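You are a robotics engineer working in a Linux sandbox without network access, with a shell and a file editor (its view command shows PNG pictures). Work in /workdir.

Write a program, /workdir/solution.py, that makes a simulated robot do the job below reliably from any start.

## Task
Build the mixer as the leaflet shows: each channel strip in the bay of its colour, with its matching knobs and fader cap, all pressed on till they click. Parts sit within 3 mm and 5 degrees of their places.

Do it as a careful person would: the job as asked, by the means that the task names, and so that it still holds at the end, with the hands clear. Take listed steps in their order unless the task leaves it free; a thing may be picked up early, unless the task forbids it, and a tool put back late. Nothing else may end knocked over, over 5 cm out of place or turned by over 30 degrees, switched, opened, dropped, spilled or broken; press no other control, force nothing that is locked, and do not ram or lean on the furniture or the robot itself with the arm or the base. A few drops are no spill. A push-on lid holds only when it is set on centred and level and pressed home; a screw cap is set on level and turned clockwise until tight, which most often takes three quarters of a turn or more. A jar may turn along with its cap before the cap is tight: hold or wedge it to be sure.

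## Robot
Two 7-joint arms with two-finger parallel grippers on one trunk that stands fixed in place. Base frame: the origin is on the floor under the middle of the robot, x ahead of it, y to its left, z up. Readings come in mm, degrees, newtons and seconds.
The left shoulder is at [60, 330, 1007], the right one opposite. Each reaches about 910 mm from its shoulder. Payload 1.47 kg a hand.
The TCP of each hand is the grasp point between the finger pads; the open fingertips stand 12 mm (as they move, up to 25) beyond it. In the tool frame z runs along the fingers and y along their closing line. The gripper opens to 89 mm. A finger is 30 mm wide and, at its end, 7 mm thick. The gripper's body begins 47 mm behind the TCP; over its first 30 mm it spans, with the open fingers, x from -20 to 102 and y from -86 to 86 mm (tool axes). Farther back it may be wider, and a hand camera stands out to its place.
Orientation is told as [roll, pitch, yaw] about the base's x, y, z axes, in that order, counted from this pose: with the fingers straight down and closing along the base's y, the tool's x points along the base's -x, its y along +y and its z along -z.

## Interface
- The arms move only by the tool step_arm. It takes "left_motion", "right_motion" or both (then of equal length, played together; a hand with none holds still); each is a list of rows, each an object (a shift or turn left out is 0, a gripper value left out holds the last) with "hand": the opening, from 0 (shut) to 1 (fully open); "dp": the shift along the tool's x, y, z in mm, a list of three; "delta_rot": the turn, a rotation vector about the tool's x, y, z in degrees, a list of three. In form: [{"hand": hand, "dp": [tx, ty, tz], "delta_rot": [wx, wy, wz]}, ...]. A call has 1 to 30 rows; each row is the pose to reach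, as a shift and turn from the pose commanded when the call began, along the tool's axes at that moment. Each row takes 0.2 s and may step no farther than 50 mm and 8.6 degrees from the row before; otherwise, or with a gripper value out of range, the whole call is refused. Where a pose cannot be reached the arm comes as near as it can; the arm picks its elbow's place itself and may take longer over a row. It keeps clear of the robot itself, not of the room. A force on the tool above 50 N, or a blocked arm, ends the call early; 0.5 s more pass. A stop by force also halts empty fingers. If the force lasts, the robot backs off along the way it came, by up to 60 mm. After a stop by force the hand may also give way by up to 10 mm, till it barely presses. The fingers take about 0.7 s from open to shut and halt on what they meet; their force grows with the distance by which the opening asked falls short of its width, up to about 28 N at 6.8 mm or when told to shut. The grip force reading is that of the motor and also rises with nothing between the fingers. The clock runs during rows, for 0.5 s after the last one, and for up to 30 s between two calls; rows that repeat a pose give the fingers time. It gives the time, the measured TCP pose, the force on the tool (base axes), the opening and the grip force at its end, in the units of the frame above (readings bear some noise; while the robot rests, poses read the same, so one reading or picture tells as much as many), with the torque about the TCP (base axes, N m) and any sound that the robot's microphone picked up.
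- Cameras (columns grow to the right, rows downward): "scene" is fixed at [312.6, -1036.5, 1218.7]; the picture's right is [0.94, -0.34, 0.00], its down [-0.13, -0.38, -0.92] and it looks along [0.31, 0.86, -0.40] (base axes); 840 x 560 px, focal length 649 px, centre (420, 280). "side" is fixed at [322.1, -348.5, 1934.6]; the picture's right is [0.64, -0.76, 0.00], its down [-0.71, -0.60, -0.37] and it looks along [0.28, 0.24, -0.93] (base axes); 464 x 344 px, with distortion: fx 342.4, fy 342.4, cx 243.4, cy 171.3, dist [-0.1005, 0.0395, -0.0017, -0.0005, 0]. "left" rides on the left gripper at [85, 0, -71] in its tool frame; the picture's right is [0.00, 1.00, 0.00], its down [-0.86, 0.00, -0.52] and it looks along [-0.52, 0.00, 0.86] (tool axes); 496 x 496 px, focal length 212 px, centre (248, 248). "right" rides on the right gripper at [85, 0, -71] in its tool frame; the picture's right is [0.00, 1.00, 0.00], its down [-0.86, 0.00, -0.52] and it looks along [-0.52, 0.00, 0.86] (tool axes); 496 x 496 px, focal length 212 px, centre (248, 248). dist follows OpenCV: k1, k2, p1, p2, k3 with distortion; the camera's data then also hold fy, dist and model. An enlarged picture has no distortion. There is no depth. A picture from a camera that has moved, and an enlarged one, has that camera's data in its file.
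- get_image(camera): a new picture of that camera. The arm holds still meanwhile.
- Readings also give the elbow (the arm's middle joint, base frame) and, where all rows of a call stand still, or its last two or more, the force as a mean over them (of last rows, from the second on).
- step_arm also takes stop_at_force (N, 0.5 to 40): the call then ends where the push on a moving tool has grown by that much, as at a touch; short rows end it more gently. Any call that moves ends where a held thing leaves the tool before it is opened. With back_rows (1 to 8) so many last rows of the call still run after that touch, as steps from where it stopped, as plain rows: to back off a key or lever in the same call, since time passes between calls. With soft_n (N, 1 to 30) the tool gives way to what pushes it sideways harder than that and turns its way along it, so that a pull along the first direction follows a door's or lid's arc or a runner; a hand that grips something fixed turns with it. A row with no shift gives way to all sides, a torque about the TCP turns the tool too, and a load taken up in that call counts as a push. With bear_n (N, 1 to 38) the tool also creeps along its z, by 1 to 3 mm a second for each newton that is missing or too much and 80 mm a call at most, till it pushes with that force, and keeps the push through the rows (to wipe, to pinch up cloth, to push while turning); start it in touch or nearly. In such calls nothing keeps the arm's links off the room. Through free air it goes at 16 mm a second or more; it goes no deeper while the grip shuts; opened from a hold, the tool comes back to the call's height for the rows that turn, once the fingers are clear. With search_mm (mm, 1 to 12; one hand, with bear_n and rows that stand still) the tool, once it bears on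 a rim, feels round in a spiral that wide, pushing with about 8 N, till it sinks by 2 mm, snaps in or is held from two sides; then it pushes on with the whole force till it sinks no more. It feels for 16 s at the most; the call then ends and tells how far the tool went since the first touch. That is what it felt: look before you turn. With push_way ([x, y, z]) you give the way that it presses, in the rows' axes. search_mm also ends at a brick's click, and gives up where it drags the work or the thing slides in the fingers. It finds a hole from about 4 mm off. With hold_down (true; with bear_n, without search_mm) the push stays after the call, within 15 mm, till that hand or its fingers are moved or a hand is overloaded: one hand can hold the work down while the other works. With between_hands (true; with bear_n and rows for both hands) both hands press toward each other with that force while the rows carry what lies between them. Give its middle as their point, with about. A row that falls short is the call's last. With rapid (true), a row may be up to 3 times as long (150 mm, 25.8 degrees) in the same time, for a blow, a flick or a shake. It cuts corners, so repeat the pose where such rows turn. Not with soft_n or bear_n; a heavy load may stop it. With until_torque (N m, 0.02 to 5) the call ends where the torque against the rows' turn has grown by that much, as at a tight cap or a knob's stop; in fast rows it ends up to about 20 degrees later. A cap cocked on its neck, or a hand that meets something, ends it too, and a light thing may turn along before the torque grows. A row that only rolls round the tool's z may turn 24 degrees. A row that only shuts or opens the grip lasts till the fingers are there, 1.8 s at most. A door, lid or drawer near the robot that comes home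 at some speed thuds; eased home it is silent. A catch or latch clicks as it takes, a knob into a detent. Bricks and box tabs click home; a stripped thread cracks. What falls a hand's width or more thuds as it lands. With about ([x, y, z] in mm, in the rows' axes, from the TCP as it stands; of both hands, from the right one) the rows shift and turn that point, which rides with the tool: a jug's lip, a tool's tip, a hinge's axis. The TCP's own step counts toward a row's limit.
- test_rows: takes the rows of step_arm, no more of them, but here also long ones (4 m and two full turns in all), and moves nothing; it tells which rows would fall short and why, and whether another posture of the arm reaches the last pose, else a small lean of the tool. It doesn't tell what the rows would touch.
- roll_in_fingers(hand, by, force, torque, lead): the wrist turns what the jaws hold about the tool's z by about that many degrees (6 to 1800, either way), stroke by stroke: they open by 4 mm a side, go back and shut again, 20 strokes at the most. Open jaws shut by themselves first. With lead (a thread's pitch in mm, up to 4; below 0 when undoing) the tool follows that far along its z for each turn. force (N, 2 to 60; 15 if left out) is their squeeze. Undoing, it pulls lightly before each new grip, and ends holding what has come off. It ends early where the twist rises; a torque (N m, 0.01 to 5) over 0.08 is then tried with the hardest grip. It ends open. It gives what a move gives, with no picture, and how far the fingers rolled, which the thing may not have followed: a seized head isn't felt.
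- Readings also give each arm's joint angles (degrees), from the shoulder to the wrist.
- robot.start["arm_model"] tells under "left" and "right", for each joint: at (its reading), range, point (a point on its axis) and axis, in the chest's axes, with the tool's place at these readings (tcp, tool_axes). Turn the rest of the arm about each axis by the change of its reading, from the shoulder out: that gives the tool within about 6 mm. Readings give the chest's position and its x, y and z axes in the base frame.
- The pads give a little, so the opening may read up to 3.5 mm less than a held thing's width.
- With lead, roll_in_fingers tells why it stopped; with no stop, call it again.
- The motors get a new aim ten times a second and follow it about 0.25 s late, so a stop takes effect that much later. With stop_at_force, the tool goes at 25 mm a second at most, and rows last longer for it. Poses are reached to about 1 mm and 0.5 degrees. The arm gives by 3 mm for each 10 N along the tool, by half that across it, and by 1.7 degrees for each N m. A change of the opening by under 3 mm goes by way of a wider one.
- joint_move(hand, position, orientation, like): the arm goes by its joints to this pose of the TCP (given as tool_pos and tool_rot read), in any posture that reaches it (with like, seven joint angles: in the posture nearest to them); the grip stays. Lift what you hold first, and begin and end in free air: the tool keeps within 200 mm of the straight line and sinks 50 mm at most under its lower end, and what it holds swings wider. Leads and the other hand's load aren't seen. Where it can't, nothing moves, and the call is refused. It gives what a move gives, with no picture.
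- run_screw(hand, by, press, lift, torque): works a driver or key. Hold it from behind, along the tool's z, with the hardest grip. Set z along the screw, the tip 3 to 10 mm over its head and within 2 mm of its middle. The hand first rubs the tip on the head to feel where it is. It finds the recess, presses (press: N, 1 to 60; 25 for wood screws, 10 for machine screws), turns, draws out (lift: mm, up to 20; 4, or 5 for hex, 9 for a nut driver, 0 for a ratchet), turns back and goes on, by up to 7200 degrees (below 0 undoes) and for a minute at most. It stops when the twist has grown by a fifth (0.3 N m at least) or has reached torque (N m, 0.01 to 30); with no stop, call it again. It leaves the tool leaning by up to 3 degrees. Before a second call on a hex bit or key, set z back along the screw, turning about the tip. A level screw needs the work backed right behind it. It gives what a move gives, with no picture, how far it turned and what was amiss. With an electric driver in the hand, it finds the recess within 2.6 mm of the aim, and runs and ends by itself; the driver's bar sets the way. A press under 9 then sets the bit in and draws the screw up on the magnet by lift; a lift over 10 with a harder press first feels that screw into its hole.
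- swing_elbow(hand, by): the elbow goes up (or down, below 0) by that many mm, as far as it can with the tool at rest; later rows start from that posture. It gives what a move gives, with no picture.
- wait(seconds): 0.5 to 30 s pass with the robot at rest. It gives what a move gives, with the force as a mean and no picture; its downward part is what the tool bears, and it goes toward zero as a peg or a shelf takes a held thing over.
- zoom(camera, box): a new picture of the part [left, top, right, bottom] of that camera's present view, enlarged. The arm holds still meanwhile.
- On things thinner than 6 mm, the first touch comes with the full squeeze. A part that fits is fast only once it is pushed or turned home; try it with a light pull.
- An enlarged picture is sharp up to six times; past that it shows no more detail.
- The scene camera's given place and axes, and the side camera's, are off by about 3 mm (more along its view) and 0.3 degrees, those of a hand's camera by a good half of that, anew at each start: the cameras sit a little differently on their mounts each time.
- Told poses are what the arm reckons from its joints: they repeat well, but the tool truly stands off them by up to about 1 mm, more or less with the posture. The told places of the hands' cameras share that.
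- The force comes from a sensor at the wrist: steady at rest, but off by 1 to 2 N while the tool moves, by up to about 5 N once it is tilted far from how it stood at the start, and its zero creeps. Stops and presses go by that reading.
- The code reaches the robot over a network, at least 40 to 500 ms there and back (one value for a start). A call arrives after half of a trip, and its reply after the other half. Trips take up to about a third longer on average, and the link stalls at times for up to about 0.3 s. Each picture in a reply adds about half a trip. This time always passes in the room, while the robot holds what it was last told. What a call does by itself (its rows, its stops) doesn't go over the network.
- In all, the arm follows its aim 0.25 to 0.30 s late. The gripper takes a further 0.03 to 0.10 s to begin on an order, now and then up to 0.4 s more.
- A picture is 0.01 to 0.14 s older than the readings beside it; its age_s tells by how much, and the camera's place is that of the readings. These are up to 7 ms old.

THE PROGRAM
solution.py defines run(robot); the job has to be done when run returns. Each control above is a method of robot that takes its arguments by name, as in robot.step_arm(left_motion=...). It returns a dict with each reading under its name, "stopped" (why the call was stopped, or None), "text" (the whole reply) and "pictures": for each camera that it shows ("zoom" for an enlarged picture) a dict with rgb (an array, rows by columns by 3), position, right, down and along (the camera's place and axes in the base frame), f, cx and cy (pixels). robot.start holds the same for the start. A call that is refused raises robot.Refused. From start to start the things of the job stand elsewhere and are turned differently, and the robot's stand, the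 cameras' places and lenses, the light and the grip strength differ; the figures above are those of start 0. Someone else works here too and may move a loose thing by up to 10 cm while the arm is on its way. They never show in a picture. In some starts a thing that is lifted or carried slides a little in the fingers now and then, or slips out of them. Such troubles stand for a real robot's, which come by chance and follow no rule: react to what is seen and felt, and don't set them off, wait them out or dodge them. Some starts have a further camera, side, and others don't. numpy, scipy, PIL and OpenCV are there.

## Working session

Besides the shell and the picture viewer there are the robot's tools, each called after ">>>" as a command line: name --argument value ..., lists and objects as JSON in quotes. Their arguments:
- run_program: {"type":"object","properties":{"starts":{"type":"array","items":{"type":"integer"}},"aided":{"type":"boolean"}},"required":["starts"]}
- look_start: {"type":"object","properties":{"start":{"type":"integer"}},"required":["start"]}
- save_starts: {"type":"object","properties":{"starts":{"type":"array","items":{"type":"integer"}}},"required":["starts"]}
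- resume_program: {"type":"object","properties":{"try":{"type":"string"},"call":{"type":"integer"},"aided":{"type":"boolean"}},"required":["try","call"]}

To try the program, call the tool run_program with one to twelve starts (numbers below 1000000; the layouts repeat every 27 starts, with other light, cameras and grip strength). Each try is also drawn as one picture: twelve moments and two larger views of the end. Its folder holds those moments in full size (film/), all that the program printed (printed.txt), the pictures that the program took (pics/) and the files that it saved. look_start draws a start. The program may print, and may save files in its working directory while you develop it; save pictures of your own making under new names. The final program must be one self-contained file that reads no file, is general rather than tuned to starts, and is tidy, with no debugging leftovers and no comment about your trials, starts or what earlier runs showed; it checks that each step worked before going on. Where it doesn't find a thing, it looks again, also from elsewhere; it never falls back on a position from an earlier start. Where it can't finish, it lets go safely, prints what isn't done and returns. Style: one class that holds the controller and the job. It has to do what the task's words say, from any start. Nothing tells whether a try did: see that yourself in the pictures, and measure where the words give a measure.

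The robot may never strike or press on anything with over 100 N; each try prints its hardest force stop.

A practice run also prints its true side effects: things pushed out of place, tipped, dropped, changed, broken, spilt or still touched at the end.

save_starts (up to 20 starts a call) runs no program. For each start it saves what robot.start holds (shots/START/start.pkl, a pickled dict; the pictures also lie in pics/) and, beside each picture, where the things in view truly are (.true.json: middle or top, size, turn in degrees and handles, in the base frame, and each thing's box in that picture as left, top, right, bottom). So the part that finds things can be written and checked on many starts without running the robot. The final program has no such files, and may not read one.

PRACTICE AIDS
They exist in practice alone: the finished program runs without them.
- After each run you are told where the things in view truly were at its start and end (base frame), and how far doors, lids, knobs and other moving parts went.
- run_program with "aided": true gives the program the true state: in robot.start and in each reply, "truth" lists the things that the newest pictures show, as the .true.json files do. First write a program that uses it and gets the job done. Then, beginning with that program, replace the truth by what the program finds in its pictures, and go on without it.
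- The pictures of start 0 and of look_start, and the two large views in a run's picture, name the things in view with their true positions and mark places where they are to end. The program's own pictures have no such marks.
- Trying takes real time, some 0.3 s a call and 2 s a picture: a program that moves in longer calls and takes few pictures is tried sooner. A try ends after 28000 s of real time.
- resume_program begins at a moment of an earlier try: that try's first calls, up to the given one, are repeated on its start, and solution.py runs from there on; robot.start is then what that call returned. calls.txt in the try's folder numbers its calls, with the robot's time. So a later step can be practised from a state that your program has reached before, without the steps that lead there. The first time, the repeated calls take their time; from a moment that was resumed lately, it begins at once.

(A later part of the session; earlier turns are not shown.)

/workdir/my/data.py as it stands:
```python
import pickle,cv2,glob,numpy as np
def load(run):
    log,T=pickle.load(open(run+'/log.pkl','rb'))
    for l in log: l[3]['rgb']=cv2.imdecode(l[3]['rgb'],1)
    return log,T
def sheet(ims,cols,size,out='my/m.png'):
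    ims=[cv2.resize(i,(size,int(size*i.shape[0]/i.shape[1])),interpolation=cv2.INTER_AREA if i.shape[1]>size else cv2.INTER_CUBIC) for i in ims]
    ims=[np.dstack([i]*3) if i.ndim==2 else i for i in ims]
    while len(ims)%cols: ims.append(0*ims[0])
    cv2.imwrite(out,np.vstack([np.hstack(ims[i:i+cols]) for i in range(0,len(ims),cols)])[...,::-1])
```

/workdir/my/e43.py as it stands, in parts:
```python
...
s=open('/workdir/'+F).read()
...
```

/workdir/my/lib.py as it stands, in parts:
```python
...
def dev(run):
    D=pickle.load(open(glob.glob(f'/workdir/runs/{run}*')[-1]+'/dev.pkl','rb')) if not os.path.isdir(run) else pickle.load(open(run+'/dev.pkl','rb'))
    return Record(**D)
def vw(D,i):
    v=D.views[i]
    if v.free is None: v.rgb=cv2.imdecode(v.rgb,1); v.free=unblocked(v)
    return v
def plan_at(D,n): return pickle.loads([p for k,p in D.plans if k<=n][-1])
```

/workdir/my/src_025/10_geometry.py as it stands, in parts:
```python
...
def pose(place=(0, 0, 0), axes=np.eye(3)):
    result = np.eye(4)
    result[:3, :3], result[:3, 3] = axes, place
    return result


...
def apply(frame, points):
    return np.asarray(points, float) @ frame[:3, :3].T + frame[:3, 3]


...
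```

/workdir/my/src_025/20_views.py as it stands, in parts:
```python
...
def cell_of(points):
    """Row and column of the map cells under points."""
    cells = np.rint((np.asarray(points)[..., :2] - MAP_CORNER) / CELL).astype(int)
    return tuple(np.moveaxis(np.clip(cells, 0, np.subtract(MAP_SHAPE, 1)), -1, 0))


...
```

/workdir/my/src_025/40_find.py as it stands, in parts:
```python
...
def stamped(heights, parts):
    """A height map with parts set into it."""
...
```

>>> run_program --starts '[475,476,479,484,459,463,468,472,477,481,483,465]' --aided true

```text
start 475: the program ran to its end; ended at 1830 s after 1117 calls; force stops 0; side effects: none; picture: runs/025_start475/film.png
truly, at the start (base frame, mm): channel strip middle [622.0, 140.0, 793.0], turned -86.0 degrees; mixer knob middle [568.0, -80.0, 768.0], turned -103.0 degrees; mixer knob middle [586.0, -150.0, 768.0], turned 15.0 degrees; fader cap middle [527.0, -451.0, 766.0], turned 60.0 degrees; channel strip middle [645.0, 488.0, 785.0], turned -62.0 degrees; mixer knob middle [564.0, -532.0, 776.0], turned -174.0 degrees; mixer knob middle [726.0, -528.0, 776.0], turned 61.0 degrees; fader cap middle [571.0, -372.0, 774.0], turned 129.0 degrees; channel strip middle [626.0, 78.0, 793.0], turned -86.0 degrees; mixer knob middle [744.0, -434.0, 768.0], turned -27.0 degrees; mixer knob middle [523.0, -385.0, 768.0], turned -17.0 degrees; fader cap middle [683.0, -446.0, 774.0], turned 60.0 degrees; channel strip middle [614.0, 266.0, 793.0], turned -86.0 degrees; mixer knob middle [616.0, -652.0, 768.0], turned 115.0 degrees; mixer knob middle [522.0, -349.0, 768.0], turned 58.0 degrees; fader cap middle [601.0, -235.0, 766.0], turned 65.0 degrees
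truly, at the end (base frame, mm): channel strip middle [740.0, -16.0, 793.0], turned -90.0 degrees; mixer knob middle [798.0, -16.0, 815.0], turned -91.0 degrees; mixer knob middle [761.0, -16.0, 815.0], turned -90.0 degrees; fader cap middle [700.0, -16.0, 815.0], turned 90.0 degrees; channel strip middle [740.0, -58.0, 793.0], turned -90.0 degrees; mixer knob middle [776.0, -29.0, 813.0], turned 168.0 degrees; mixer knob middle [798.0, -58.0, 815.0], turned -91.0 degrees; fader cap middle [700.0, -58.0, 815.0], turned 89.0 degrees; channel strip middle [740.0, -100.0, 793.0], turned -90.0 degrees; mixer knob middle [761.0, -100.0, 815.0], turned -90.0 degrees; mixer knob middle [798.0, -100.0, 815.0], turned -89.0 degrees; fader cap middle [700.0, -100.0, 815.0], turned 90.0 degrees; channel strip middle [740.0, -142.0, 793.0], turned -90.0 degrees; mixer knob middle [798.0, -142.0, 815.0], turned -90.0 degrees; mixer knob middle [761.0, -142.0, 815.0], turned -90.0 degrees; fader cap middle [700.0, -142.0, 815.0], turned 90.0 degrees
INCOMPLETE clicks 22-3

start 476: the program ran to its end; ended at 1613 s after 1010 calls; force stops 0; side effects: none; picture: runs/025_start476/film.png
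truly, at the start (base frame, mm): channel strip middle [693.0, 112.0, 793.0], turned 96.0 degrees; mixer knob middle [597.0, -235.0, 768.0], turned -48.0 degrees; mixer knob middle [608.0, -130.0, 768.0], turned 138.0 degrees; fader cap middle [742.0, -405.0, 766.0], turned 171.0 degrees; channel strip middle [580.0, 390.0, 793.0], turned -74.0 degrees; mixer knob middle [527.0, -318.0, 768.0], turned 151.0 degrees; mixer knob middle [551.0, -593.0, 768.0], turned 120.0 degrees; fader cap middle [599.0, -590.0, 766.0], turned -144.0 degrees; channel strip middle [565.0, -21.0, 785.0], turned -6.0 degrees; mixer knob middle [670.0, -566.0, 768.0], turned 176.0 degrees; mixer knob middle [916.0, -496.0, 768.0], turned 79.0 degrees; fader cap middle [681.0, -472.0, 774.0], turned 8.0 degrees; channel strip middle [618.0, 317.0, 793.0], turned -89.0 degrees; mixer knob middle [692.0, -247.0, 768.0], turned 109.0 degrees; mixer knob middle [696.0, -324.0, 776.0], turned -160.0 degrees; fader cap middle [693.0, -594.0, 766.0], turned 7.0 degrees
truly, at the end (base frame, mm): channel strip middle [740.0, -16.0, 793.0], turned -90.0 degrees; mixer knob middle [798.0, -16.0, 815.0], turned -89.0 degrees; mixer knob middle [761.0, -16.0, 815.0], turned -90.0 degrees; fader cap middle [700.0, -16.0, 815.0], turned -90.0 degrees; channel strip middle [740.0, -58.0, 793.0], turned -90.0 degrees; mixer knob middle [761.0, -58.0, 815.0], turned -89.0 degrees; mixer knob middle [798.0, -58.0, 815.0], turned -90.0 degrees; fader cap middle [700.0, -58.0, 815.0], turned -90.0 degrees; channel strip middle [740.0, -100.0, 793.0], turned -90.0 degrees; mixer knob middle [798.0, -100.0, 815.0], turned -90.0 degrees; mixer knob middle [761.0, -100.0, 815.0], turned -88.0 degrees; fader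 cap middle [700.0, -100.0, 814.0], turned 90.0 degrees; channel strip middle [740.0, -142.0, 793.0], turned -90.0 degrees; mixer knob middle [761.0, -142.0, 815.0], turned -88.0 degrees; mixer knob middle [798.0, -142.0, 815.0], turned -89.0 degrees; fader cap middle [700.0, -142.0, 815.0], turned 90.0 degrees
OK clicks 26-6

start 479: the program ran to its end; ended at 1976 s after 1088 calls; force stops 0; side effects: none; picture: runs/025_start479/film.png
truly, at the start (base frame, mm): channel strip middle [649.0, 198.0, 793.0], turned -90.0 degrees; mixer knob middle [537.0, -389.0, 768.0], turned 76.0 degrees; mixer knob middle [847.0, -483.0, 768.0], turned 81.0 degrees; fader cap middle [720.0, -211.0, 766.0], turned -127.0 degrees; channel strip middle [695.0, 353.0, 793.0], turned -59.0 degrees; mixer knob middle [525.0, -310.0, 768.0], turned -109.0 degrees; mixer knob middle [498.0, -218.0, 768.0], turned 25.0 degrees; fader cap middle [628.0, -273.0, 774.0], turned 149.0 degrees; channel strip middle [649.0, 124.0, 793.0], turned -100.0 degrees; mixer knob middle [594.0, -98.0, 768.0], turned 145.0 degrees; mixer knob middle [689.0, -379.0, 776.0], turned 43.0 degrees; fader cap middle [529.0, -62.0, 766.0], turned 150.0 degrees; channel strip middle [642.0, 506.0, 785.0], turned 64.0 degrees; mixer knob middle [534.0, -442.0, 768.0], turned 160.0 degrees; mixer knob middle [688.0, -577.0, 768.0], turned -44.0 degrees; fader cap middle [545.0, -132.0, 766.0], turned -33.0 degrees
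truly, at the end (base frame, mm): channel strip middle [740.0, 34.0, 793.0], turned -90.0 degrees; mixer knob middle [798.0, 34.0, 815.0], turned -89.0 degrees; mixer knob middle [761.0, 34.0, 815.0], turned -87.0 degrees; fader cap middle [720.0, -211.0, 766.0], turned -127.0 degrees; channel strip middle [740.0, -8.0, 793.0], turned -90.0 degrees; mixer knob middle [761.0, -8.0, 815.0], turned -89.0 degrees; mixer knob middle [798.0, -8.0, 815.0], turned -90.0 degrees; fader cap middle [628.0, -273.0, 774.0], turned 149.0 degrees; channel strip middle [740.0, -50.0, 793.0], turned -90.0 degrees; mixer knob middle [798.0, -50.0, 815.0], turned -90.0 degrees; mixer knob middle [761.0, -50.0, 815.0], turned -90.0 degrees; fader cap middle [529.0, -62.0, 766.0], turned 150.0 degrees; channel strip middle [740.0, -92.0, 793.0], turned -90.0 degrees; mixer knob middle [761.0, -92.0, 815.0], turned -89.0 degrees; mixer knob middle [798.0, -92.0, 815.0], turned -90.0 degrees; fader cap middle [545.0, -132.0, 766.0], turned -33.0 degrees
INCOMPLETE clicks 15-1

start 484: the program ran to its end; ended at 2010 s after 1092 calls; force stops 0; side effects: none; picture: runs/025_start484/film.png
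truly, at the start (base frame, mm): channel strip middle [619.0, 252.0, 793.0], turned -88.0 degrees; mixer knob middle [603.0, -267.0, 776.0], turned -157.0 degrees; mixer knob middle [617.0, -213.0, 768.0], turned -166.0 degrees; fader cap middle [697.0, -227.0, 766.0], turned 79.0 degrees; channel strip middle [633.0, 511.0, 790.0], turned -164.0 degrees; mixer knob middle [549.0, -536.0, 768.0], turned 139.0 degrees; mixer knob middle [750.0, -325.0, 768.0], turned -44.0 degrees; fader cap middle [550.0, -278.0, 772.0], turned 116.0 degrees; channel strip middle [621.0, 190.0, 793.0], turned -88.0 degrees; mixer knob middle [574.0, -152.0, 768.0], turned -51.0 degrees; mixer knob middle [653.0, -298.0, 776.0], turned -153.0 degrees; fader cap middle [577.0, -66.0, 766.0], turned 38.0 degrees; channel strip middle [615.0, 378.0, 793.0], turned -88.0 degrees; mixer knob middle [682.0, -553.0, 768.0], turned 117.0 degrees; mixer knob middle [642.0, -425.0, 776.0], turned -76.0 degrees; fader cap middle [594.0, 105.0, 766.0], turned -179.0 degrees
truly, at the end (base frame, mm): channel strip middle [740.0, 34.0, 793.0], turned -90.0 degrees; mixer knob middle [798.0, 34.0, 815.0], turned -90.0 degrees; mixer knob middle [761.0, 34.0, 815.0], turned -90.0 degrees; fader cap middle [697.0, -227.0, 766.0], turned 79.0 degrees; channel strip middle [740.0, -8.0, 793.0], turned -90.0 degrees; mixer knob middle [798.0, -8.0, 815.0], turned -89.0 degrees; mixer knob middle [761.0, -8.0, 815.0], turned -89.0 degrees; fader cap middle [550.0, -278.0, 772.0], turned 116.0 degrees; channel strip middle [740.0, -50.0, 793.0], turned -90.0 degrees; mixer knob middle [798.0, -50.0, 815.0], turned -91.0 degrees; mixer knob middle [761.0, -50.0, 815.0], turned -91.0 degrees; fader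 cap middle [577.0, -66.0, 766.0], turned 38.0 degrees; channel strip middle [740.0, -92.0, 793.0], turned -90.0 degrees; mixer knob middle [761.0, -92.0, 815.0], turned -89.0 degrees; mixer knob middle [798.0, -92.0, 815.0], turned -90.0 degrees; fader cap middle [594.0, 105.0, 766.0], turned -179.0 degrees
INCOMPLETE clicks 16-3

start 459: the program ran to its end; ended at 1421 s after 915 calls; force stops 0; side effects: none; picture: runs/025_start459/film.png
truly, at the start (base frame, mm): channel strip middle [629.0, 207.0, 793.0], turned -91.0 degrees; mixer knob middle [503.0, -516.0, 768.0], turned 104.0 degrees; mixer knob middle [606.0, -62.0, 768.0], turned -47.0 degrees; fader cap middle [662.0, -409.0, 774.0], turned 37.0 degrees; channel strip middle [652.0, 479.0, 789.0], turned 47.0 degrees; mixer knob middle [684.0, -323.0, 776.0], turned -26.0 degrees; mixer knob middle [759.0, -465.0, 768.0], turned 16.0 degrees; fader cap middle [665.0, -629.0, 766.0], turned -114.0 degrees; channel strip middle [628.0, 144.0, 793.0], turned -91.0 degrees; mixer knob middle [586.0, -449.0, 776.0], turned -137.0 degrees; mixer knob middle [529.0, -95.0, 768.0], turned -107.0 degrees; fader cap middle [611.0, -399.0, 774.0], turned 25.0 degrees; channel strip middle [632.0, 333.0, 793.0], turned -91.0 degrees; mixer knob middle [535.0, -445.0, 768.0], turned -86.0 degrees; mixer knob middle [580.0, -219.0, 768.0], turned 140.0 degrees; fader cap middle [658.0, -257.0, 774.0], turned -122.0 degrees
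truly, at the end (base frame, mm): channel strip middle [740.0, 34.0, 793.0], turned -90.0 degrees; mixer knob middle [798.0, 34.0, 815.0], turned -89.0 degrees; mixer knob middle [761.0, 34.0, 815.0], turned -91.0 degrees; fader cap middle [700.0, 34.0, 815.0], turned 90.0 degrees; channel strip middle [740.0, -8.0, 793.0], turned -90.0 degrees; mixer knob middle [798.0, -8.0, 815.0], turned -91.0 degrees; mixer knob middle [761.0, -8.0, 815.0], turned -90.0 degrees; fader cap middle [700.0, -8.0, 815.0], turned -91.0 degrees; channel strip middle [740.0, -50.0, 793.0], turned -90.0 degrees; mixer knob middle [761.0, -50.0, 815.0], turned -90.0 degrees; mixer knob middle [798.0, -50.0, 815.0], turned -90.0 degrees; fader cap middle [700.0, -50.0, 815.0], turned 90.0 degrees; channel strip middle [740.0, -92.0, 793.0], turned -90.0 degrees; mixer knob middle [761.0, -92.0, 815.0], turned -90.0 degrees; mixer knob middle [798.0, -92.0, 815.0], turned -88.0 degrees; fader cap middle [700.0, -92.0, 815.0], turned -90.0 degrees
OK clicks 25-5

start 463: the program ran to its end; ended at 1508 s after 894 calls; force stops 0; side effects: none; picture: runs/025_start463/film.png
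truly, at the start (base frame, mm): channel strip middle [563.0, 55.0, 785.0], turned 40.0 degrees; mixer knob middle [703.0, -148.0, 768.0], turned -75.0 degrees; mixer knob middle [519.0, -251.0, 768.0], turned 156.0 degrees; fader cap middle [558.0, -419.0, 774.0], turned -162.0 degrees; channel strip middle [660.0, 564.0, 785.0], turned -90.0 degrees; mixer knob middle [734.0, -465.0, 768.0], turned -117.0 degrees; mixer knob middle [640.0, -493.0, 768.0], turned -53.0 degrees; fader cap middle [593.0, -72.0, 766.0], turned -26.0 degrees; channel strip middle [673.0, 215.0, 793.0], turned 101.0 degrees; mixer knob middle [642.0, -321.0, 776.0], turned -14.0 degrees; mixer knob middle [615.0, -265.0, 776.0], turned -80.0 degrees; fader cap middle [529.0, -199.0, 766.0], turned -50.0 degrees; channel strip middle [598.0, 438.0, 793.0], turned 77.0 degrees; mixer knob middle [578.0, -479.0, 768.0], turned -153.0 degrees; mixer knob middle [606.0, -124.0, 768.0], turned 124.0 degrees; fader cap middle [735.0, -378.0, 772.0], turned -59.0 degrees
truly, at the end (base frame, mm): channel strip middle [740.0, 84.0, 793.0], turned -90.0 degrees; mixer knob middle [761.0, 84.0, 815.0], turned -90.0 degrees; mixer knob middle [798.0, 84.0, 815.0], turned -89.0 degrees; fader cap middle [700.0, 84.0, 815.0], turned -90.0 degrees; channel strip middle [740.0, 42.0, 793.0], turned -90.0 degrees; mixer knob middle [761.0, 42.0, 815.0], turned -88.0 degrees; mixer knob middle [798.0, 42.0, 815.0], turned -91.0 degrees; fader cap middle [700.0, 42.0, 815.0], turned 91.0 degrees; channel strip middle [740.0, 0.0, 793.0], turned -90.0 degrees; mixer knob middle [761.0, 0.0, 815.0], turned -89.0 degrees; mixer knob middle [798.0, 0.0, 815.0], turned -89.0 degrees; fader cap middle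 [700.0, 0.0, 814.0], turned -90.0 degrees; channel strip middle [740.0, -42.0, 793.0], turned -90.0 degrees; mixer knob middle [798.0, -42.0, 815.0], turned -89.0 degrees; mixer knob middle [761.0, -42.0, 815.0], turned -88.0 degrees; fader cap middle [700.0, -42.0, 815.0], turned -90.0 degrees
OK clicks 24-4

start 468: the program ran to its end; ended at 1407 s after 822 calls; force stops 0; side effects: none; picture: runs/025_start468/film.png
truly, at the start (base frame, mm): channel strip middle [647.0, 198.0, 793.0], turned -85.0 degrees; mixer knob middle [541.0, -136.0, 768.0], turned 50.0 degrees; mixer knob middle [621.0, -169.0, 768.0], turned 16.0 degrees; fader cap middle [515.0, -196.0, 766.0], turned -96.0 degrees; channel strip middle [632.0, 386.0, 793.0], turned -85.0 degrees; mixer knob middle [536.0, -354.0, 768.0], turned -80.0 degrees; mixer knob middle [592.0, -458.0, 776.0], turned 77.0 degrees; fader cap middle [755.0, -476.0, 766.0], turned -78.0 degrees; channel strip middle [707.0, 119.0, 793.0], turned 99.0 degrees; mixer knob middle [573.0, -376.0, 776.0], turned -29.0 degrees; mixer knob middle [675.0, -234.0, 768.0], turned 0.0 degrees; fader cap middle [655.0, -365.0, 774.0], turned -78.0 degrees; channel strip middle [690.0, 296.0, 793.0], turned -98.0 degrees; mixer knob middle [643.0, -267.0, 776.0], turned -111.0 degrees; mixer knob middle [595.0, -534.0, 768.0], turned 177.0 degrees; fader cap middle [582.0, -52.0, 766.0], turned -176.0 degrees
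truly, at the end (base frame, mm): channel strip middle [740.0, 34.0, 793.0], turned -90.0 degrees; mixer knob middle [798.0, 34.0, 815.0], turned -90.0 degrees; mixer knob middle [761.0, 34.0, 815.0], turned -89.0 degrees; fader cap middle [700.0, 34.0, 815.0], turned -90.0 degrees; channel strip middle [740.0, -8.0, 793.0], turned -90.0 degrees; mixer knob middle [798.0, -8.0, 815.0], turned -112.0 degrees; mixer knob middle [761.0, -8.0, 815.0], turned -88.0 degrees; fader cap middle [700.0, -8.0, 815.0], turned -90.0 degrees; channel strip middle [740.0, -50.0, 793.0], turned -90.0 degrees; mixer knob middle [798.0, -50.0, 815.0], turned -90.0 degrees; mixer knob middle [761.0, -50.0, 815.0], turned -90.0 degrees; fader cap middle [700.0, -50.0, 815.0], turned -90.0 degrees; channel strip middle [740.0, -92.0, 793.0], turned -90.0 degrees; mixer knob middle [798.0, -92.0, 815.0], turned -89.0 degrees; mixer knob middle [761.0, -92.0, 815.0], turned -90.0 degrees; fader cap middle [700.0, -92.0, 815.0], turned 90.0 degrees
OK clicks 24-4

start 472: the program ran to its end; ended at 1967 s after 1168 calls; force stops 0; side effects: none; picture: runs/025_start472/film.png
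truly, at the start (base frame, mm): channel strip middle [633.0, 156.0, 793.0], turned -87.0 degrees; mixer knob middle [797.0, -541.0, 768.0], turned -1.0 degrees; mixer knob middle [529.0, -448.0, 768.0], turned -32.0 degrees; fader cap middle [573.0, -258.0, 766.0], turned 109.0 degrees; channel strip middle [635.0, 418.0, 790.0], turned -132.0 degrees; mixer knob middle [706.0, -384.0, 776.0], turned -11.0 degrees; mixer knob middle [542.0, -640.0, 768.0], turned -28.0 degrees; fader cap middle [609.0, -316.0, 774.0], turned 32.0 degrees; channel strip middle [594.0, -18.0, 785.0], turned -11.0 degrees; mixer knob middle [596.0, -513.0, 776.0], turned 33.0 degrees; mixer knob middle [557.0, -131.0, 768.0], turned 130.0 degrees; fader cap middle [536.0, -196.0, 766.0], turned -74.0 degrees; channel strip middle [627.0, 282.0, 793.0], turned -87.0 degrees; mixer knob middle [634.0, -263.0, 768.0], turned -164.0 degrees; mixer knob middle [650.0, -566.0, 768.0], turned 175.0 degrees; fader cap middle [525.0, -594.0, 766.0], turned 7.0 degrees
truly, at the end (base frame, mm): channel strip middle [740.0, -16.0, 793.0], turned -90.0 degrees; mixer knob middle [798.0, -16.0, 815.0], turned -88.0 degrees; mixer knob middle [761.0, -16.0, 815.0], turned -90.0 degrees; fader cap middle [573.0, -258.0, 766.0], turned 109.0 degrees; channel strip middle [741.0, -57.0, 793.0], turned -90.0 degrees; mixer knob middle [762.0, -57.0, 814.0], turned -90.0 degrees; mixer knob middle [799.0, -57.0, 814.0], turned -94.0 degrees; fader cap middle [609.0, -317.0, 774.0], turned 33.0 degrees; channel strip middle [740.0, -100.0, 793.0], turned -90.0 degrees; mixer knob middle [761.0, -100.0, 815.0], turned -90.0 degrees; mixer knob middle [798.0, -100.0, 815.0], turned -91.0 degrees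; fader cap middle [536.0, -196.0, 766.0], turned -74.0 degrees; channel strip middle [740.0, -142.0, 793.0], turned -90.0 degrees; mixer knob middle [798.0, -142.0, 815.0], turned -89.0 degrees; mixer knob middle [761.0, -142.0, 815.0], turned -89.0 degrees; fader cap middle [525.0, -594.0, 766.0], turned 7.0 degrees
INCOMPLETE clicks 16-3

start 477: the program ran to its end; ended at 1970 s after 1087 calls; force stops 0; side effects: none; picture: runs/025_start477/film.png
truly, at the start (base frame, mm): channel strip middle [730.0, 224.0, 793.0], turned -77.0 degrees; mixer knob middle [621.0, -212.0, 768.0], turned 70.0 degrees; mixer knob middle [585.0, -540.0, 768.0], turned 148.0 degrees; fader cap middle [576.0, -484.0, 766.0], turned 36.0 degrees; channel strip middle [716.0, 516.0, 785.0], turned -133.0 degrees; mixer knob middle [753.0, -266.0, 776.0], turned 103.0 degrees; mixer knob middle [804.0, -325.0, 768.0], turned 24.0 degrees; fader cap middle [754.0, -607.0, 766.0], turned 3.0 degrees; channel strip middle [638.0, 9.0, 785.0], turned -176.0 degrees; mixer knob middle [582.0, -30.0, 768.0], turned -92.0 degrees; mixer knob middle [642.0, -384.0, 776.0], turned 8.0 degrees; fader cap middle [725.0, -216.0, 766.0], turned 86.0 degrees; channel strip middle [665.0, 365.0, 793.0], turned -89.0 degrees; mixer knob middle [668.0, -168.0, 768.0], turned -25.0 degrees; mixer knob middle [676.0, -531.0, 768.0], turned 179.0 degrees; fader cap middle [618.0, -314.0, 774.0], turned 19.0 degrees
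truly, at the end (base frame, mm): channel strip middle [790.0, 34.0, 793.0], turned -90.0 degrees; mixer knob middle [811.0, 34.0, 815.0], turned -89.0 degrees; mixer knob middle [848.0, 34.0, 815.0], turned -90.0 degrees; fader cap middle [576.0, -484.0, 766.0], turned 36.0 degrees; channel strip middle [790.0, -8.0, 793.0], turned -90.0 degrees; mixer knob middle [848.0, -8.0, 815.0], turned -90.0 degrees; mixer knob middle [811.0, -8.0, 815.0], turned -91.0 degrees; fader cap middle [754.0, -607.0, 766.0], turned 3.0 degrees; channel strip middle [790.0, -50.0, 793.0], turned -90.0 degrees; mixer knob middle [848.0, -50.0, 815.0], turned -89.0 degrees; mixer knob middle [811.0, -50.0, 815.0], turned -89.0 degrees; fader cap middle [725.0, -216.0, 766.0], turned 86.0 degrees; channel strip middle [790.0, -92.0, 793.0], turned -90.0 degrees; mixer knob middle [811.0, -92.0, 815.0], turned -89.0 degrees; mixer knob middle [848.0, -92.0, 815.0], turned -90.0 degrees; fader cap middle [618.0, -314.0, 774.0], turned 19.0 degrees
INCOMPLETE clicks 15-1

start 481: the program ran to its end; ended at 1883 s after 991 calls; force stops 0; side effects: none; picture: runs/025_start481/film.png
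truly, at the start (base frame, mm): channel strip middle [612.0, 203.0, 793.0], turned -89.0 degrees; mixer knob middle [543.0, -211.0, 768.0], turned -20.0 degrees; mixer knob middle [637.0, -335.0, 776.0], turned -79.0 degrees; fader cap middle [601.0, -244.0, 772.0], turned -29.0 degrees; channel strip middle [638.0, 461.0, 790.0], turned -48.0 degrees; mixer knob middle [713.0, -399.0, 776.0], turned 154.0 degrees; mixer knob middle [678.0, -499.0, 776.0], turned 140.0 degrees; fader cap middle [508.0, -359.0, 766.0], turned 110.0 degrees; channel strip middle [525.0, 43.0, 789.0], turned -177.0 degrees; mixer knob middle [603.0, -37.0, 768.0], turned 169.0 degrees; mixer knob middle [614.0, -100.0, 768.0], turned 23.0 degrees; fader cap middle [648.0, -575.0, 766.0], turned -56.0 degrees; channel strip middle [610.0, 329.0, 793.0], turned -89.0 degrees; mixer knob middle [603.0, -150.0, 768.0], turned 105.0 degrees; mixer knob middle [530.0, -415.0, 768.0], turned -51.0 degrees; fader cap middle [592.0, 19.0, 766.0], turned -82.0 degrees
truly, at the end (base frame, mm): channel strip middle [740.0, 34.0, 793.0], turned -90.0 degrees; mixer knob middle [761.0, 34.0, 815.0], turned -90.0 degrees; mixer knob middle [798.0, 34.0, 815.0], turned -89.0 degrees; fader cap middle [700.0, 34.0, 815.0], turned -90.0 degrees; channel strip middle [740.0, -8.0, 793.0], turned -90.0 degrees; mixer knob middle [798.0, -8.0, 815.0], turned -89.0 degrees; mixer knob middle [761.0, -8.0, 815.0], turned -89.0 degrees; fader cap middle [700.0, -8.0, 815.0], turned 90.0 degrees; channel strip middle [740.0, -50.0, 793.0], turned -90.0 degrees; mixer knob middle [798.0, -50.0, 815.0], turned -77.0 degrees; mixer knob middle [761.0, -50.0, 815.0], turned -99.0 degrees; fader cap middle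 [700.0, -50.0, 815.0], turned -91.0 degrees; channel strip middle [740.0, -86.0, 814.0], turned -90.0 degrees; mixer knob middle [603.0, -150.0, 768.0], turned 105.0 degrees; mixer knob middle [530.0, -415.0, 768.0], turned -51.0 degrees; fader cap middle [592.0, 19.0, 766.0], turned -82.0 degrees
INCOMPLETE clicks 18-3

start 483: the program ran to its end; ended at 1950 s after 1140 calls; force stops 0; side effects: none; picture: runs/025_start483/film.png
truly, at the start (base frame, mm): channel strip middle [650.0, 213.0, 793.0], turned -91.0 degrees; mixer knob middle [655.0, -307.0, 776.0], turned -145.0 degrees; mixer knob middle [531.0, -319.0, 768.0], turned 78.0 degrees; fader cap middle [530.0, -540.0, 766.0], turned 128.0 degrees; channel strip middle [597.0, 425.0, 793.0], turned -113.0 degrees; mixer knob middle [575.0, -176.0, 768.0], turned 166.0 degrees; mixer knob middle [538.0, -364.0, 768.0], turned -94.0 degrees; fader cap middle [547.0, -54.0, 766.0], turned 119.0 degrees; channel strip middle [595.0, 125.0, 793.0], turned 90.0 degrees; mixer knob middle [587.0, -216.0, 768.0], turned -174.0 degrees; mixer knob middle [596.0, -42.0, 768.0], turned 4.0 degrees; fader cap middle [674.0, -223.0, 766.0], turned -178.0 degrees; channel strip middle [652.0, 339.0, 793.0], turned -91.0 degrees; mixer knob middle [522.0, -252.0, 768.0], turned -134.0 degrees; mixer knob middle [680.0, -464.0, 776.0], turned -83.0 degrees; fader cap middle [601.0, -133.0, 766.0], turned -79.0 degrees
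truly, at the end (base frame, mm): channel strip middle [740.0, 34.0, 793.0], turned -90.0 degrees; mixer knob middle [798.0, 34.0, 815.0], turned -89.0 degrees; mixer knob middle [761.0, 34.0, 815.0], turned -89.0 degrees; fader cap middle [700.0, 34.0, 815.0], turned -91.0 degrees; channel strip middle [740.0, -8.0, 793.0], turned -90.0 degrees; mixer knob middle [798.0, -8.0, 815.0], turned -90.0 degrees; mixer knob middle [761.0, -8.0, 815.0], turned -91.0 degrees; fader cap middle [700.0, -8.0, 815.0], turned 90.0 degrees; channel strip middle [740.0, -50.0, 793.0], turned -90.0 degrees; mixer knob middle [761.0, -50.0, 815.0], turned -90.0 degrees; mixer knob middle [798.0, -50.0, 815.0], turned -90.0 degrees; fader cap middle [700.0, -50.0, 815.0], turned 90.0 degrees; channel strip middle [740.0, -92.0, 793.0], turned -90.0 degrees; mixer knob middle [808.0, -64.0, 813.0], turned 99.0 degrees; mixer knob middle [798.0, -92.0, 815.0], turned -90.0 degrees; fader cap middle [700.0, -92.0, 816.0], turned -90.0 degrees
INCOMPLETE clicks 26-8

start 465: the program ran to its end; ended at 1536 s after 975 calls; force stops 0; side effects: none; picture: runs/025_start465/film.png
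truly, at the start (base frame, mm): channel strip middle [639.0, 239.0, 793.0], turned -83.0 degrees; mixer knob middle [572.0, -146.0, 768.0], turned 85.0 degrees; mixer knob middle [740.0, -262.0, 776.0], turned -71.0 degrees; fader cap middle [713.0, -212.0, 766.0], turned 89.0 degrees; channel strip middle [616.0, 427.0, 793.0], turned -83.0 degrees; mixer knob middle [585.0, 99.0, 768.0], turned 14.0 degrees; mixer knob middle [752.0, -444.0, 768.0], turned -77.0 degrees; fader cap middle [578.0, -267.0, 774.0], turned -175.0 degrees; channel strip middle [676.0, 175.0, 793.0], turned -72.0 degrees; mixer knob middle [534.0, -418.0, 768.0], turned 167.0 degrees; mixer knob middle [571.0, -79.0, 768.0], turned 163.0 degrees; fader cap middle [627.0, -243.0, 771.0], turned -6.0 degrees; channel strip middle [624.0, 365.0, 793.0], turned -83.0 degrees; mixer knob middle [722.0, -542.0, 768.0], turned 99.0 degrees; mixer knob middle [551.0, -215.0, 768.0], turned 86.0 degrees; fader cap middle [589.0, -579.0, 766.0], turned 44.0 degrees
truly, at the end (base frame, mm): channel strip middle [740.0, 34.0, 793.0], turned -90.0 degrees; mixer knob middle [761.0, 34.0, 815.0], turned -88.0 degrees; mixer knob middle [798.0, 34.0, 815.0], turned -89.0 degrees; fader cap middle [700.0, 34.0, 815.0], turned 90.0 degrees; channel strip middle [740.0, -8.0, 793.0], turned -90.0 degrees; mixer knob middle [798.0, -8.0, 815.0], turned -90.0 degrees; mixer knob middle [761.0, -8.0, 815.0], turned -90.0 degrees; fader cap middle [700.0, -8.0, 815.0], turned 89.0 degrees; channel strip middle [740.0, -50.0, 793.0], turned -90.0 degrees; mixer knob middle [798.0, -50.0, 815.0], turned -91.0 degrees; mixer knob middle [761.0, -50.0, 815.0], turned -89.0 degrees; fader cap middle [700.0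, -50.0, 815.0], turned -90.0 degrees; channel strip middle [740.0, -92.0, 793.0], turned -90.0 degrees; mixer knob middle [798.0, -92.0, 815.0], turned -90.0 degrees; mixer knob middle [761.0, -92.0, 815.0], turned -89.0 degrees; fader cap middle [700.0, -92.0, 815.0], turned 90.0 degrees
OK clicks 24-4
```

```bash
cd /workdir; for s in 475 476 479 484 459 463 468 472 477 481 483 465; do echo "== $s"; grep -E '!!|RAKE|END' runs/025_start$s/log.txt | cut -c1-175 | head -48; done
```

```text
== 475
[181] !! green strip: the part is not in the fingers as it should be
[226] !! yellow strip: the part is not in the fingers as it should be
[343] !! STRESS drop desk red knob [696.7 -44.6  97.7] in frame [-34.2  54.2  56.5]
[343] !! red rear knob: the part is not in the fingers as it should be
[402] !! STRESS drop over yellow knob [ 789.  -101.    86.1] in frame [57.2 -2.8 46.1]
[402] !! yellow rear knob: the part is not in the fingers as it should be
[451] RAKE yellow knob [55.6 65.1 11.9] right h60 t60 open 8 way [-59.7   0.    0. ] z 32 cost 13.2
[769] !! STRESS drop desk green knob [ 744.9 -412.8   96.4] in frame [  14.5 -313.1   56.1]
[769] !! green front knob: the part is not in the fingers as it should be
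[978] !! STRESS drop over red cap [686.6 -51.9  86. ] in frame [-43.8  47.2  45.7]
[978] !! red fader cap: the part is not in the fingers as it should be
[1117] !! Not done: yellow front knob.
[1117] END INCOMPLETE clicks 22-3 t 1829.7 pics 229
== 476
[378] !! red rear knob: the part is no longer where it was
[553] !! STRESS drop over blue knob [ 806.3 -182.7   85.9] in frame [ 73.3 -82.6  45.8]
[553] !! blue rear knob: the part is not in the fingers as it should be
[646] !! STRESS drop desk white knob [ 635.8 -352.3   95.9] in frame [ -97.2 -252.    56.2]
[646] !! white rear knob: the part is not in the fingers as it should be
[670] !! white rear knob: the right arm did not get there
[690] !! STRESS turn white rear knob -12
[745] !! STRESS turn yellow front knob -15
[1009] !! The mixer is built.
[1009] END OK clicks 26-6 t 1612.6 pics 165
== 479
[379] !! STRESS drop desk yellow knob [ 650.6 -172.4   97. ] in frame [ -81.6 -120.6   56.3]
[379] !! yellow rear knob: the part is not in the fingers as it should be
[523] !! STRESS drop over white knob [ 800.4 -136.1   86.9] in frame [ 68.1 -84.3  45.8]
[523] !! white rear knob: the part is not in the fingers as it should be
[601] !! STRESS turn white rear knob 9
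[637] !! red front knob: the part is not in the fingers as it should be
[703] !! yellow front knob: something is in the way
[704] !! While getting the right hand clear: the right arm did not get there
[706] !! While getting the right hand clear: something is in the way
[707] !! While getting the right hand clear: the right arm did not get there
[754] !! STRESS drop over yellow knob [742.4 -52.8  86.7] in frame [ 9.9 -0.9 45.9]
[754] !! yellow front knob: the part is not in the fingers as it should be
[887] !! blue front knob: the part is not in the fingers as it should be
[984] !! white front knob: the fingers met something
[992] RAKE white knob [  77.  -159.   -32.9] right h20 t20 open 0 way [-11.5  -9.6   0. ] z 24 cost 21.6
[1005] RAKE white knob [  65.9 -165.1  -32.5] right h-20 t50 open 0 way [15.  0.  0.] z 29 cost 28.3
[1020] RAKE white knob [  79.4 -164.9  -32.7] right h-20 t50 open 0 way [-14.8  -2.6   0. ] z 29 cost 28.4
[1033] RAKE white knob [  64.3 -166.7  -32.3] right h60 t20 open 8 way [-44.6   7.9   0. ] z 34 cost 31.3
[1046] RAKE white knob [  47.6 -162.7  -34.3] right h20 t60 open 0 way [15.  0.  0.] z 27 cost 29.0
[1059] RAKE white knob [  59.6 -159.5  -33.5] right h20 t20 open 0 way [-44.6  -7.9   0. ] z 34 cost 24.3
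[1085] !! Not done: white front knob, red fader cap, yellow fader cap, green fader cap, blue fader cap, white fader cap.
[1085] END INCOMPLETE clicks 15-1 t 1975.6 pics 192
== 484
[253] !! red strip: the part is not in the fingers as it should be
[311] !! STRESS drop over white strip [731.7 -77.8  83.2] in frame [ -0.1 -28.5  42. ]
[311] !! white strip: the part is not in the fingers as it should be
[520] !! STRESS drop desk red knob [693.8 -80.7  96.8] in frame [-37.8 -29.1  56.3]
[520] !! red front knob: the part is not in the fingers as it should be
[645] !! white front knob: the part is not in the fingers as it should be
[668] RAKE white knob [ 109.2 -138.8  -32.4] right h20 t35 open 0 way [-102.  -18.    0.] z 36 cost 28.4
[923] RAKE white knob [ 109.3 -138.7  -33. ] right h0 t50 open 0 way [15.  0.  0.] z 29 cost 31.9
[937] RAKE white knob [ 112.6 -139.   -33.8] right h20 t35 open 0 way [13.   7.5  0. ] z 36 cost 37.5
[950] RAKE white knob [ 112.5 -139.6  -32.8] right h20 t35 open 0 way [-102.  -18.    0.] z 36 cost 38.2
[1092] !! Not done: white front knob, red fader cap, yellow fader cap, green fader cap, blue fader cap, white fader cap.
[1092] END INCOMPLETE clicks 16-3 t 2010.0 pics 246
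== 459
[310] !! STRESS drop over red knob [799.3  68.   87.3] in frame [ 67.4 117.6  45.4]
[310] !! red rear knob: the part is not in the fingers as it should be
[476] !! STRESS drop desk red knob [803.2  72.5  97.6] in frame [ 71.9 122.5  56.2]
[476] !! red front knob: the part is not in the fingers as it should be
[484] RAKE red knob [ 65.9 135.4 -32.5] left h0 t35 open 0 way [-34.7  29.1   0. ] z 35 cost 18.1
[552] !! STRESS turn yellow front knob 21
[593] !! STRESS drop desk green knob [ 645.9 -331.4   96.9] in frame [ -85.5 -281.2   56.1]
[593] !! green front knob: the part is not in the fingers as it should be
[661] !! STRESS drop over blue knob [ 741.8 -176.6   87. ] in frame [  10.3 -126.4   46.1]
[661] !! blue front knob: the part is not in the fingers as it should be
[914] !! The mixer is built.
[914] END OK clicks 25-5 t 1421.1 pics 158
== 463
[264] !! STRESS drop over red strip [738.6  69.8  83.4] in frame [ 8.4 68.7 42.6]
[264] !! red strip: the part is not in the fingers as it should be
[442] !! STRESS drop over green knob [809.4 -57.6  87. ] in frame [ 78.8 -57.   45.8]
[442] !! green rear knob: the part is not in the fingers as it should be
[515] !! STRESS drop over white knob [829.9 -73.1  86.6] in frame [ 99.2 -72.7  45.9]
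[515] !! white rear knob: the part is not in the fingers as it should be
[563] !! STRESS drop desk red knob [ 719.4 -102.1   97.5] in frame [ -11.2 -102.5   56.7]
[563] !! red front knob: the part is not in the fingers as it should be
[608] !! yellow front knob: the part is no longer where it was
[768] !! yellow fader cap: the part is not in the fingers as it should be
[893] !! The mixer is built.
[893] END OK clicks 24-4 t 1507.4 pics 150
== 468
[356] !! STRESS drop over yellow knob [781.4  -8.5  87.4] in frame [50.3 42.3 46.4]
[356] !! yellow rear knob: the part is not in the fingers as it should be
[822] !! The mixer is built.
[822] END OK clicks 24-4 t 1407.3 pics 136
== 472
[181] !! green strip: the part is not in the fingers as it should be
[349] !! STRESS drop over red knob [777.4 -57.2  87.3] in frame [44.3 43.4 46.1]
[349] !! red rear knob: the part is not in the fingers as it should be
[484] !! STRESS drop desk yellow knob [ 733.6 -304.1   96.8] in frame [   0.3 -205.4   55.1]
[484] !! yellow rear knob: the part is not in the fingers as it should be
[501] !! STRESS turn yellow rear knob -11
[551] !! STRESS drop over green knob [801.5 -80.5  87.4] in frame [67.4 18.6 46.4]
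[551] !! green rear knob: the part is not in the fingers as it should be
[559] RAKE green knob [73.8 19.2 11.8] right h20 t50 open 0 way [-78.6   0.    0. ] z 34 cost 15.7
[600] !! STRESS turn green rear knob -19
[755] !! red front knob: the part is no longer where it was
[874] !! yellow front knob: the part is not in the fingers as it should be
[941] RAKE green knob [70.8 20.5 11.6] left h0 t60 open 0 way [-136.6    0.     0. ] z 32 cost 16.6
[977] RAKE green knob [58.2 19.2 11.9] left h-60 t50 open 8 way [-58.7 -10.4   0. ] z 34 cost 14.9
[1164] !! Not done: white front knob, red fader cap, yellow fader cap, green fader cap, blue fader cap, white fader cap.
[1164] END INCOMPLETE clicks 16-3 t 1966.9 pics 225
== 477
[146] !! While looking for a white part: the place is out of the left arm's reach
[210] !! STRESS drop over yellow strip [788.5  -5.2  82.4] in frame [ 6.1 44.2 41.7]
[210] !! yellow strip: the part is not in the fingers as it should be
[275] !! white strip: the part is not in the fingers as it should be
[365] !! red rear knob: the place is out of the right arm's reach
[494] !! STRESS drop desk blue knob [ 693.6 -476.5   97. ] in frame [ -90.  -428.    56.2]
[494] !! blue rear knob: the part is not in the fingers as it should be
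[508] !! blue rear knob: the fingers met something
[579] !! STRESS drop over white knob [ 839.3 -116.2   87. ] in frame [ 55.  -67.3  46.2]
[579] !! white rear knob: the part is not in the fingers as it should be
[587] RAKE white knob [ 79.3 -75.6  11.5] right h-20 t60 open 0 way [-97.4  35.4   0. ] z 32 cost 24.2
[624] RAKE white knob [ 79.7 -75.7  11.2] right h20 t60 open 0 way [-97.4  35.4   0. ] z 32 cost 26.6
[911] RAKE white knob [ 83.4 -62.4  12.1] right h0 t60 open 0 way [-136.6    0.     0. ] z 32 cost 35.1
[974] RAKE white knob [ 83.3 -62.5  12.1] right h0 t60 open 0 way [-136.6    0.     0. ] z 32 cost 39.4
[1037] RAKE white knob [ 83.3 -62.4  12.1] right h40 t60 open 0 way [-2.6 14.8  0. ] z 32 cost 39.3
[1051] RAKE white knob [ 83.  -61.7  11.9] right h0 t35 open 8 way [ -2.6 -14.8   0. ] z 35 cost 44.7
[1063] RAKE white knob [ 83.  -63.2  12.5] right h40 t50 open 0 way [ -2.6 -14.8   0. ] z 34 cost 43.4
[1075] RAKE white knob [ 83.2 -63.3  12.3] right h-20 t60 open 8 way [-2.6 14.8  0. ] z 32 cost 44.9
[1086] !! Not done: white front knob, red fader cap, yellow fader cap, green fader cap, blue fader cap, white fader cap.
[1086] END INCOMPLETE clicks 15-1 t 1969.9 pics 216
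== 481
[279] !! STRESS drop over blue strip [ 725.2 -112.2   83.5] in frame [ -6.9 -61.4  42.2]
[279] !! blue strip: the part is not in the fingers as it should be
[459] !! STRESS turn yellow rear knob 8
[550] !! STRESS turn white rear knob 16
[669] !! STRESS drop desk white knob [ 780.7 -199.    96.1] in frame [  47.4 -148.5   55.6]
[669] !! white front knob: the part is not in the fingers as it should be
[677] RAKE white knob [  40.1 -137.6  -33.4] right h-40 t20 open 0 way [-51.7 -29.8   0. ] z 34 cost 14.8
[711] !! white front knob: the fingers met something
[720] RAKE white knob [  33.9 -141.2  -33.2] right h40 t60 open 0 way [-39.2 -22.6   0. ] z 32 cost 14.2
[958] !! STRESS drop desk white cap [ 663.3 -307.3   96.3] in frame [ -69.9 -256.5   55.8]
[958] !! white fader cap: the part is not in the fingers as it should be
[991] !! Not done: blue strip, blue rear knob, blue front knob, white front knob, blue fader cap.
[991] END INCOMPLETE clicks 18-3 t 1882.7 pics 211
== 483
[378] !! STRESS drop over yellow knob [797.2 -48.1  87.3] in frame [65.8 -0.3 45.9]
[378] !! yellow rear knob: the part is not in the fingers as it should be
[495] !! STRESS drop over green knob [799.3 -92.2  87.2] in frame [ 66.1 -43.3  45.9]
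[495] !! green rear knob: the part is not in the fingers as it should be
[546] !! STRESS drop over blue knob [833.8 -90.6  87. ] in frame [101.2 -42.   45.6]
[546] !! blue rear knob: the part is not in the fingers as it should be
[836] !! STRESS turn white front knob -16
[969] !! STRESS drop over red cap [711.   47.8  88.1] in frame [-20.   95.7  46.4]
[969] !! red fader cap: the part is not in the fingers as it should be
[1140] !! Not done: blue front knob.
[1140] END INCOMPLETE clicks 26-8 t 1949.8 pics 210
== 465
[287] !! STRESS drop over blue strip [751.2 -80.5  83. ] in frame [ 18.5 -31.1  42. ]
[287] !! blue strip: the part is not in the fingers as it should be
[384] !! STRESS turn green rear knob -10
[441] !! STRESS drop over blue knob [ 793.8 -103.    87.2] in frame [ 62.  -54.9  46.1]
[441] !! blue rear knob: the part is not in the fingers as it should be
[483] !! STRESS drop desk white knob [ 705.8 -231.6   96.7] in frame [ -26.1 -183.7   56.2]
[483] !! white rear knob: the part is not in the fingers as it should be
[602] !! STRESS drop desk yellow knob [ 764.  -298.9   96.1] in frame [  31.5 -249.6   56. ]
[602] !! yellow front knob: the part is not in the fingers as it should be
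[631] !! yellow front knob: the fingers met something
[639] RAKE yellow knob [  34.9 -294.2  -32.4] right h20 t60 open 0 way [14.1  5.1  0. ] z 32 cost 48.0
[780] !! white front knob: the fingers met something
[789] RAKE white knob [  56.2 -143.   -33. ] right h0 t20 open 0 way [-180.    0.    0.] z 24 cost 14.6
[975] !! The mixer is built.
[975] END OK clicks 24-4 t 1536.4 pics 169
```

```bash
cd /workdir; cat my/show.sh; sh my/show.sh 025_start468 350 385 170; echo; sh my/show.sh 025_start484 630 720 170
```

```text
#!/bin/sh
# show.sh RUN_start from to [width] [grep -v pattern]
awk -F'[][]' -v a=$2 -v b=$3 '$2>=a && $2<=b' /workdir/runs/$1/log.txt | sed 's/step_arm stopped in row [0-9]* //; s/move //; s/  */ /g' | grep -vE "${5:-zzzz}" | cut -c1-${4:-150}
[356] !! STRESS drop over yellow knob [781.4 -8.5 87.4] in frame [50.3 42.3 46.4]
[356] !! yellow rear knob: the part is not in the fingers as it should be
[364] inspect yellow [781.4 -8.5 53. ] q 0.90 s32 knob [796.4 -9. 55.8] [ 0.2 -0.1 -21.5]
[369] step_arm | heard: snap F [-0.2, -1.4, 5.2] w 0.0
[369] press push_home yellow rear knob err [0.4 0.4 6.7] F [-0.2, -1.4, 5.2]
[370] PLAN green rear knob t 634.8 right [ 571.9 -376.7 16.4] h61 t38 open 28 sw 0 -> SEAT h-0 t38 cost 1.0
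[375] fit pick_up q0.87 s29 d [-0.1 -0.2 0.2] [0.1 0.1 0.1] at [ 571.8 -377. 16.6]

[630] (right hand): TOUCH | heard: snap F [-0.1, -0.9, 1.0] w 15.2
[630] press put_on err [-0.1 0.2 6.2] F [-0.1, -0.9, 1.0]
[633] fit straighten q0.81 s26 d [-0.2 0.1 0.5] [0.1 0.1 0.4] at [760.6 -93.6 55.2]
[633] pointer straighten 0.0 yaw 0.3
[633] PLAN white front knob t 1072.0 right [ 752.8 -493.5 8.2] h13 t31 open 28 sw 0 -> SEAT h-15 t30 cost 0.8
[638] fit pick_up q0.74 s22 d [ 0.1 -0. 0.1] [ 0.1 0.2 -0.1] at [ 752.9 -493.5 8.3]
[645] !! white front knob: the part is not in the fingers as it should be
[653] inspect white [ 760.8 -177.6 12.5] q 0.77 s3 None
[668] inspect white [ 840.5 -192.3 14. ] q 0.67 s10 knob [ 841. -190.6 8.4] [-139.1 -80.9 -84. ]
[668] PLAN white front knob t 1125.5 None
[668] RAKE white knob [ 109.2 -138.8 -32.4] right h20 t35 open 0 way [-102. -18. 0.] z 36 cost 28.4
[680] inspect white [ 738.4 -208.7 8.4] q 0.19 s-7 None
[697] inspect white [842. 282.4 14. ] q 0.33 s-3 None
[705] inspect white [ 832.6 -269.1 14. ] q 0.27 s-4 None
[711] inspect white [ 832.3 -399.9 14. ] q 0.44 s2 None
[717] inspect white [ 750.9 -271.4 14. ] q 0.52 s3 None
```

```bash
cd /workdir/my; cat > t56.py <<'E'
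from lib import *
ims=[];ps=[]
for r,n,c in [('484',668,'white'),('479',992,'white'),('481',677,'white'),('465',789,'white'),('465',639,'yellow')]:
    D=dev('025_start'+r); frame,seats,loose,seat,plan=plan_at(D,n)
    S=[Record(kind=s.kind,colour=s.colour,pose=frame.pose@s.offset) for s in seats if s.done]
    h=stamped(D.clutter.astype(np.float32),[frame,*S,*loose]); K=2
    r0,c0=cell_of(apply(frame.pose,(40,-170,0)))
    im=cv2.applyColorMap(np.clip(h*3.4,0,255).astype(np.uint8),cv2.COLORMAP_TURBO)
    im=cv2.resize(im,None,fx=K,fy=K,interpolation=cv2.INTER_NEAREST)
    ims.append(np.ascontiguousarray(im[(r0-90)*K:(r0+60)*K,(c0-85)*K:(c0+65)*K][::-1,::-1]))
    ps.append(cv2.resize(vw(D,5).rgb[...,::-1],(300,300),interpolation=cv2.INTER_AREA))
cv2.imwrite('o.png',np.vstack([np.hstack(ims),np.hstack(ps)]))
E
python t56.py
```

```text
(no output)
```

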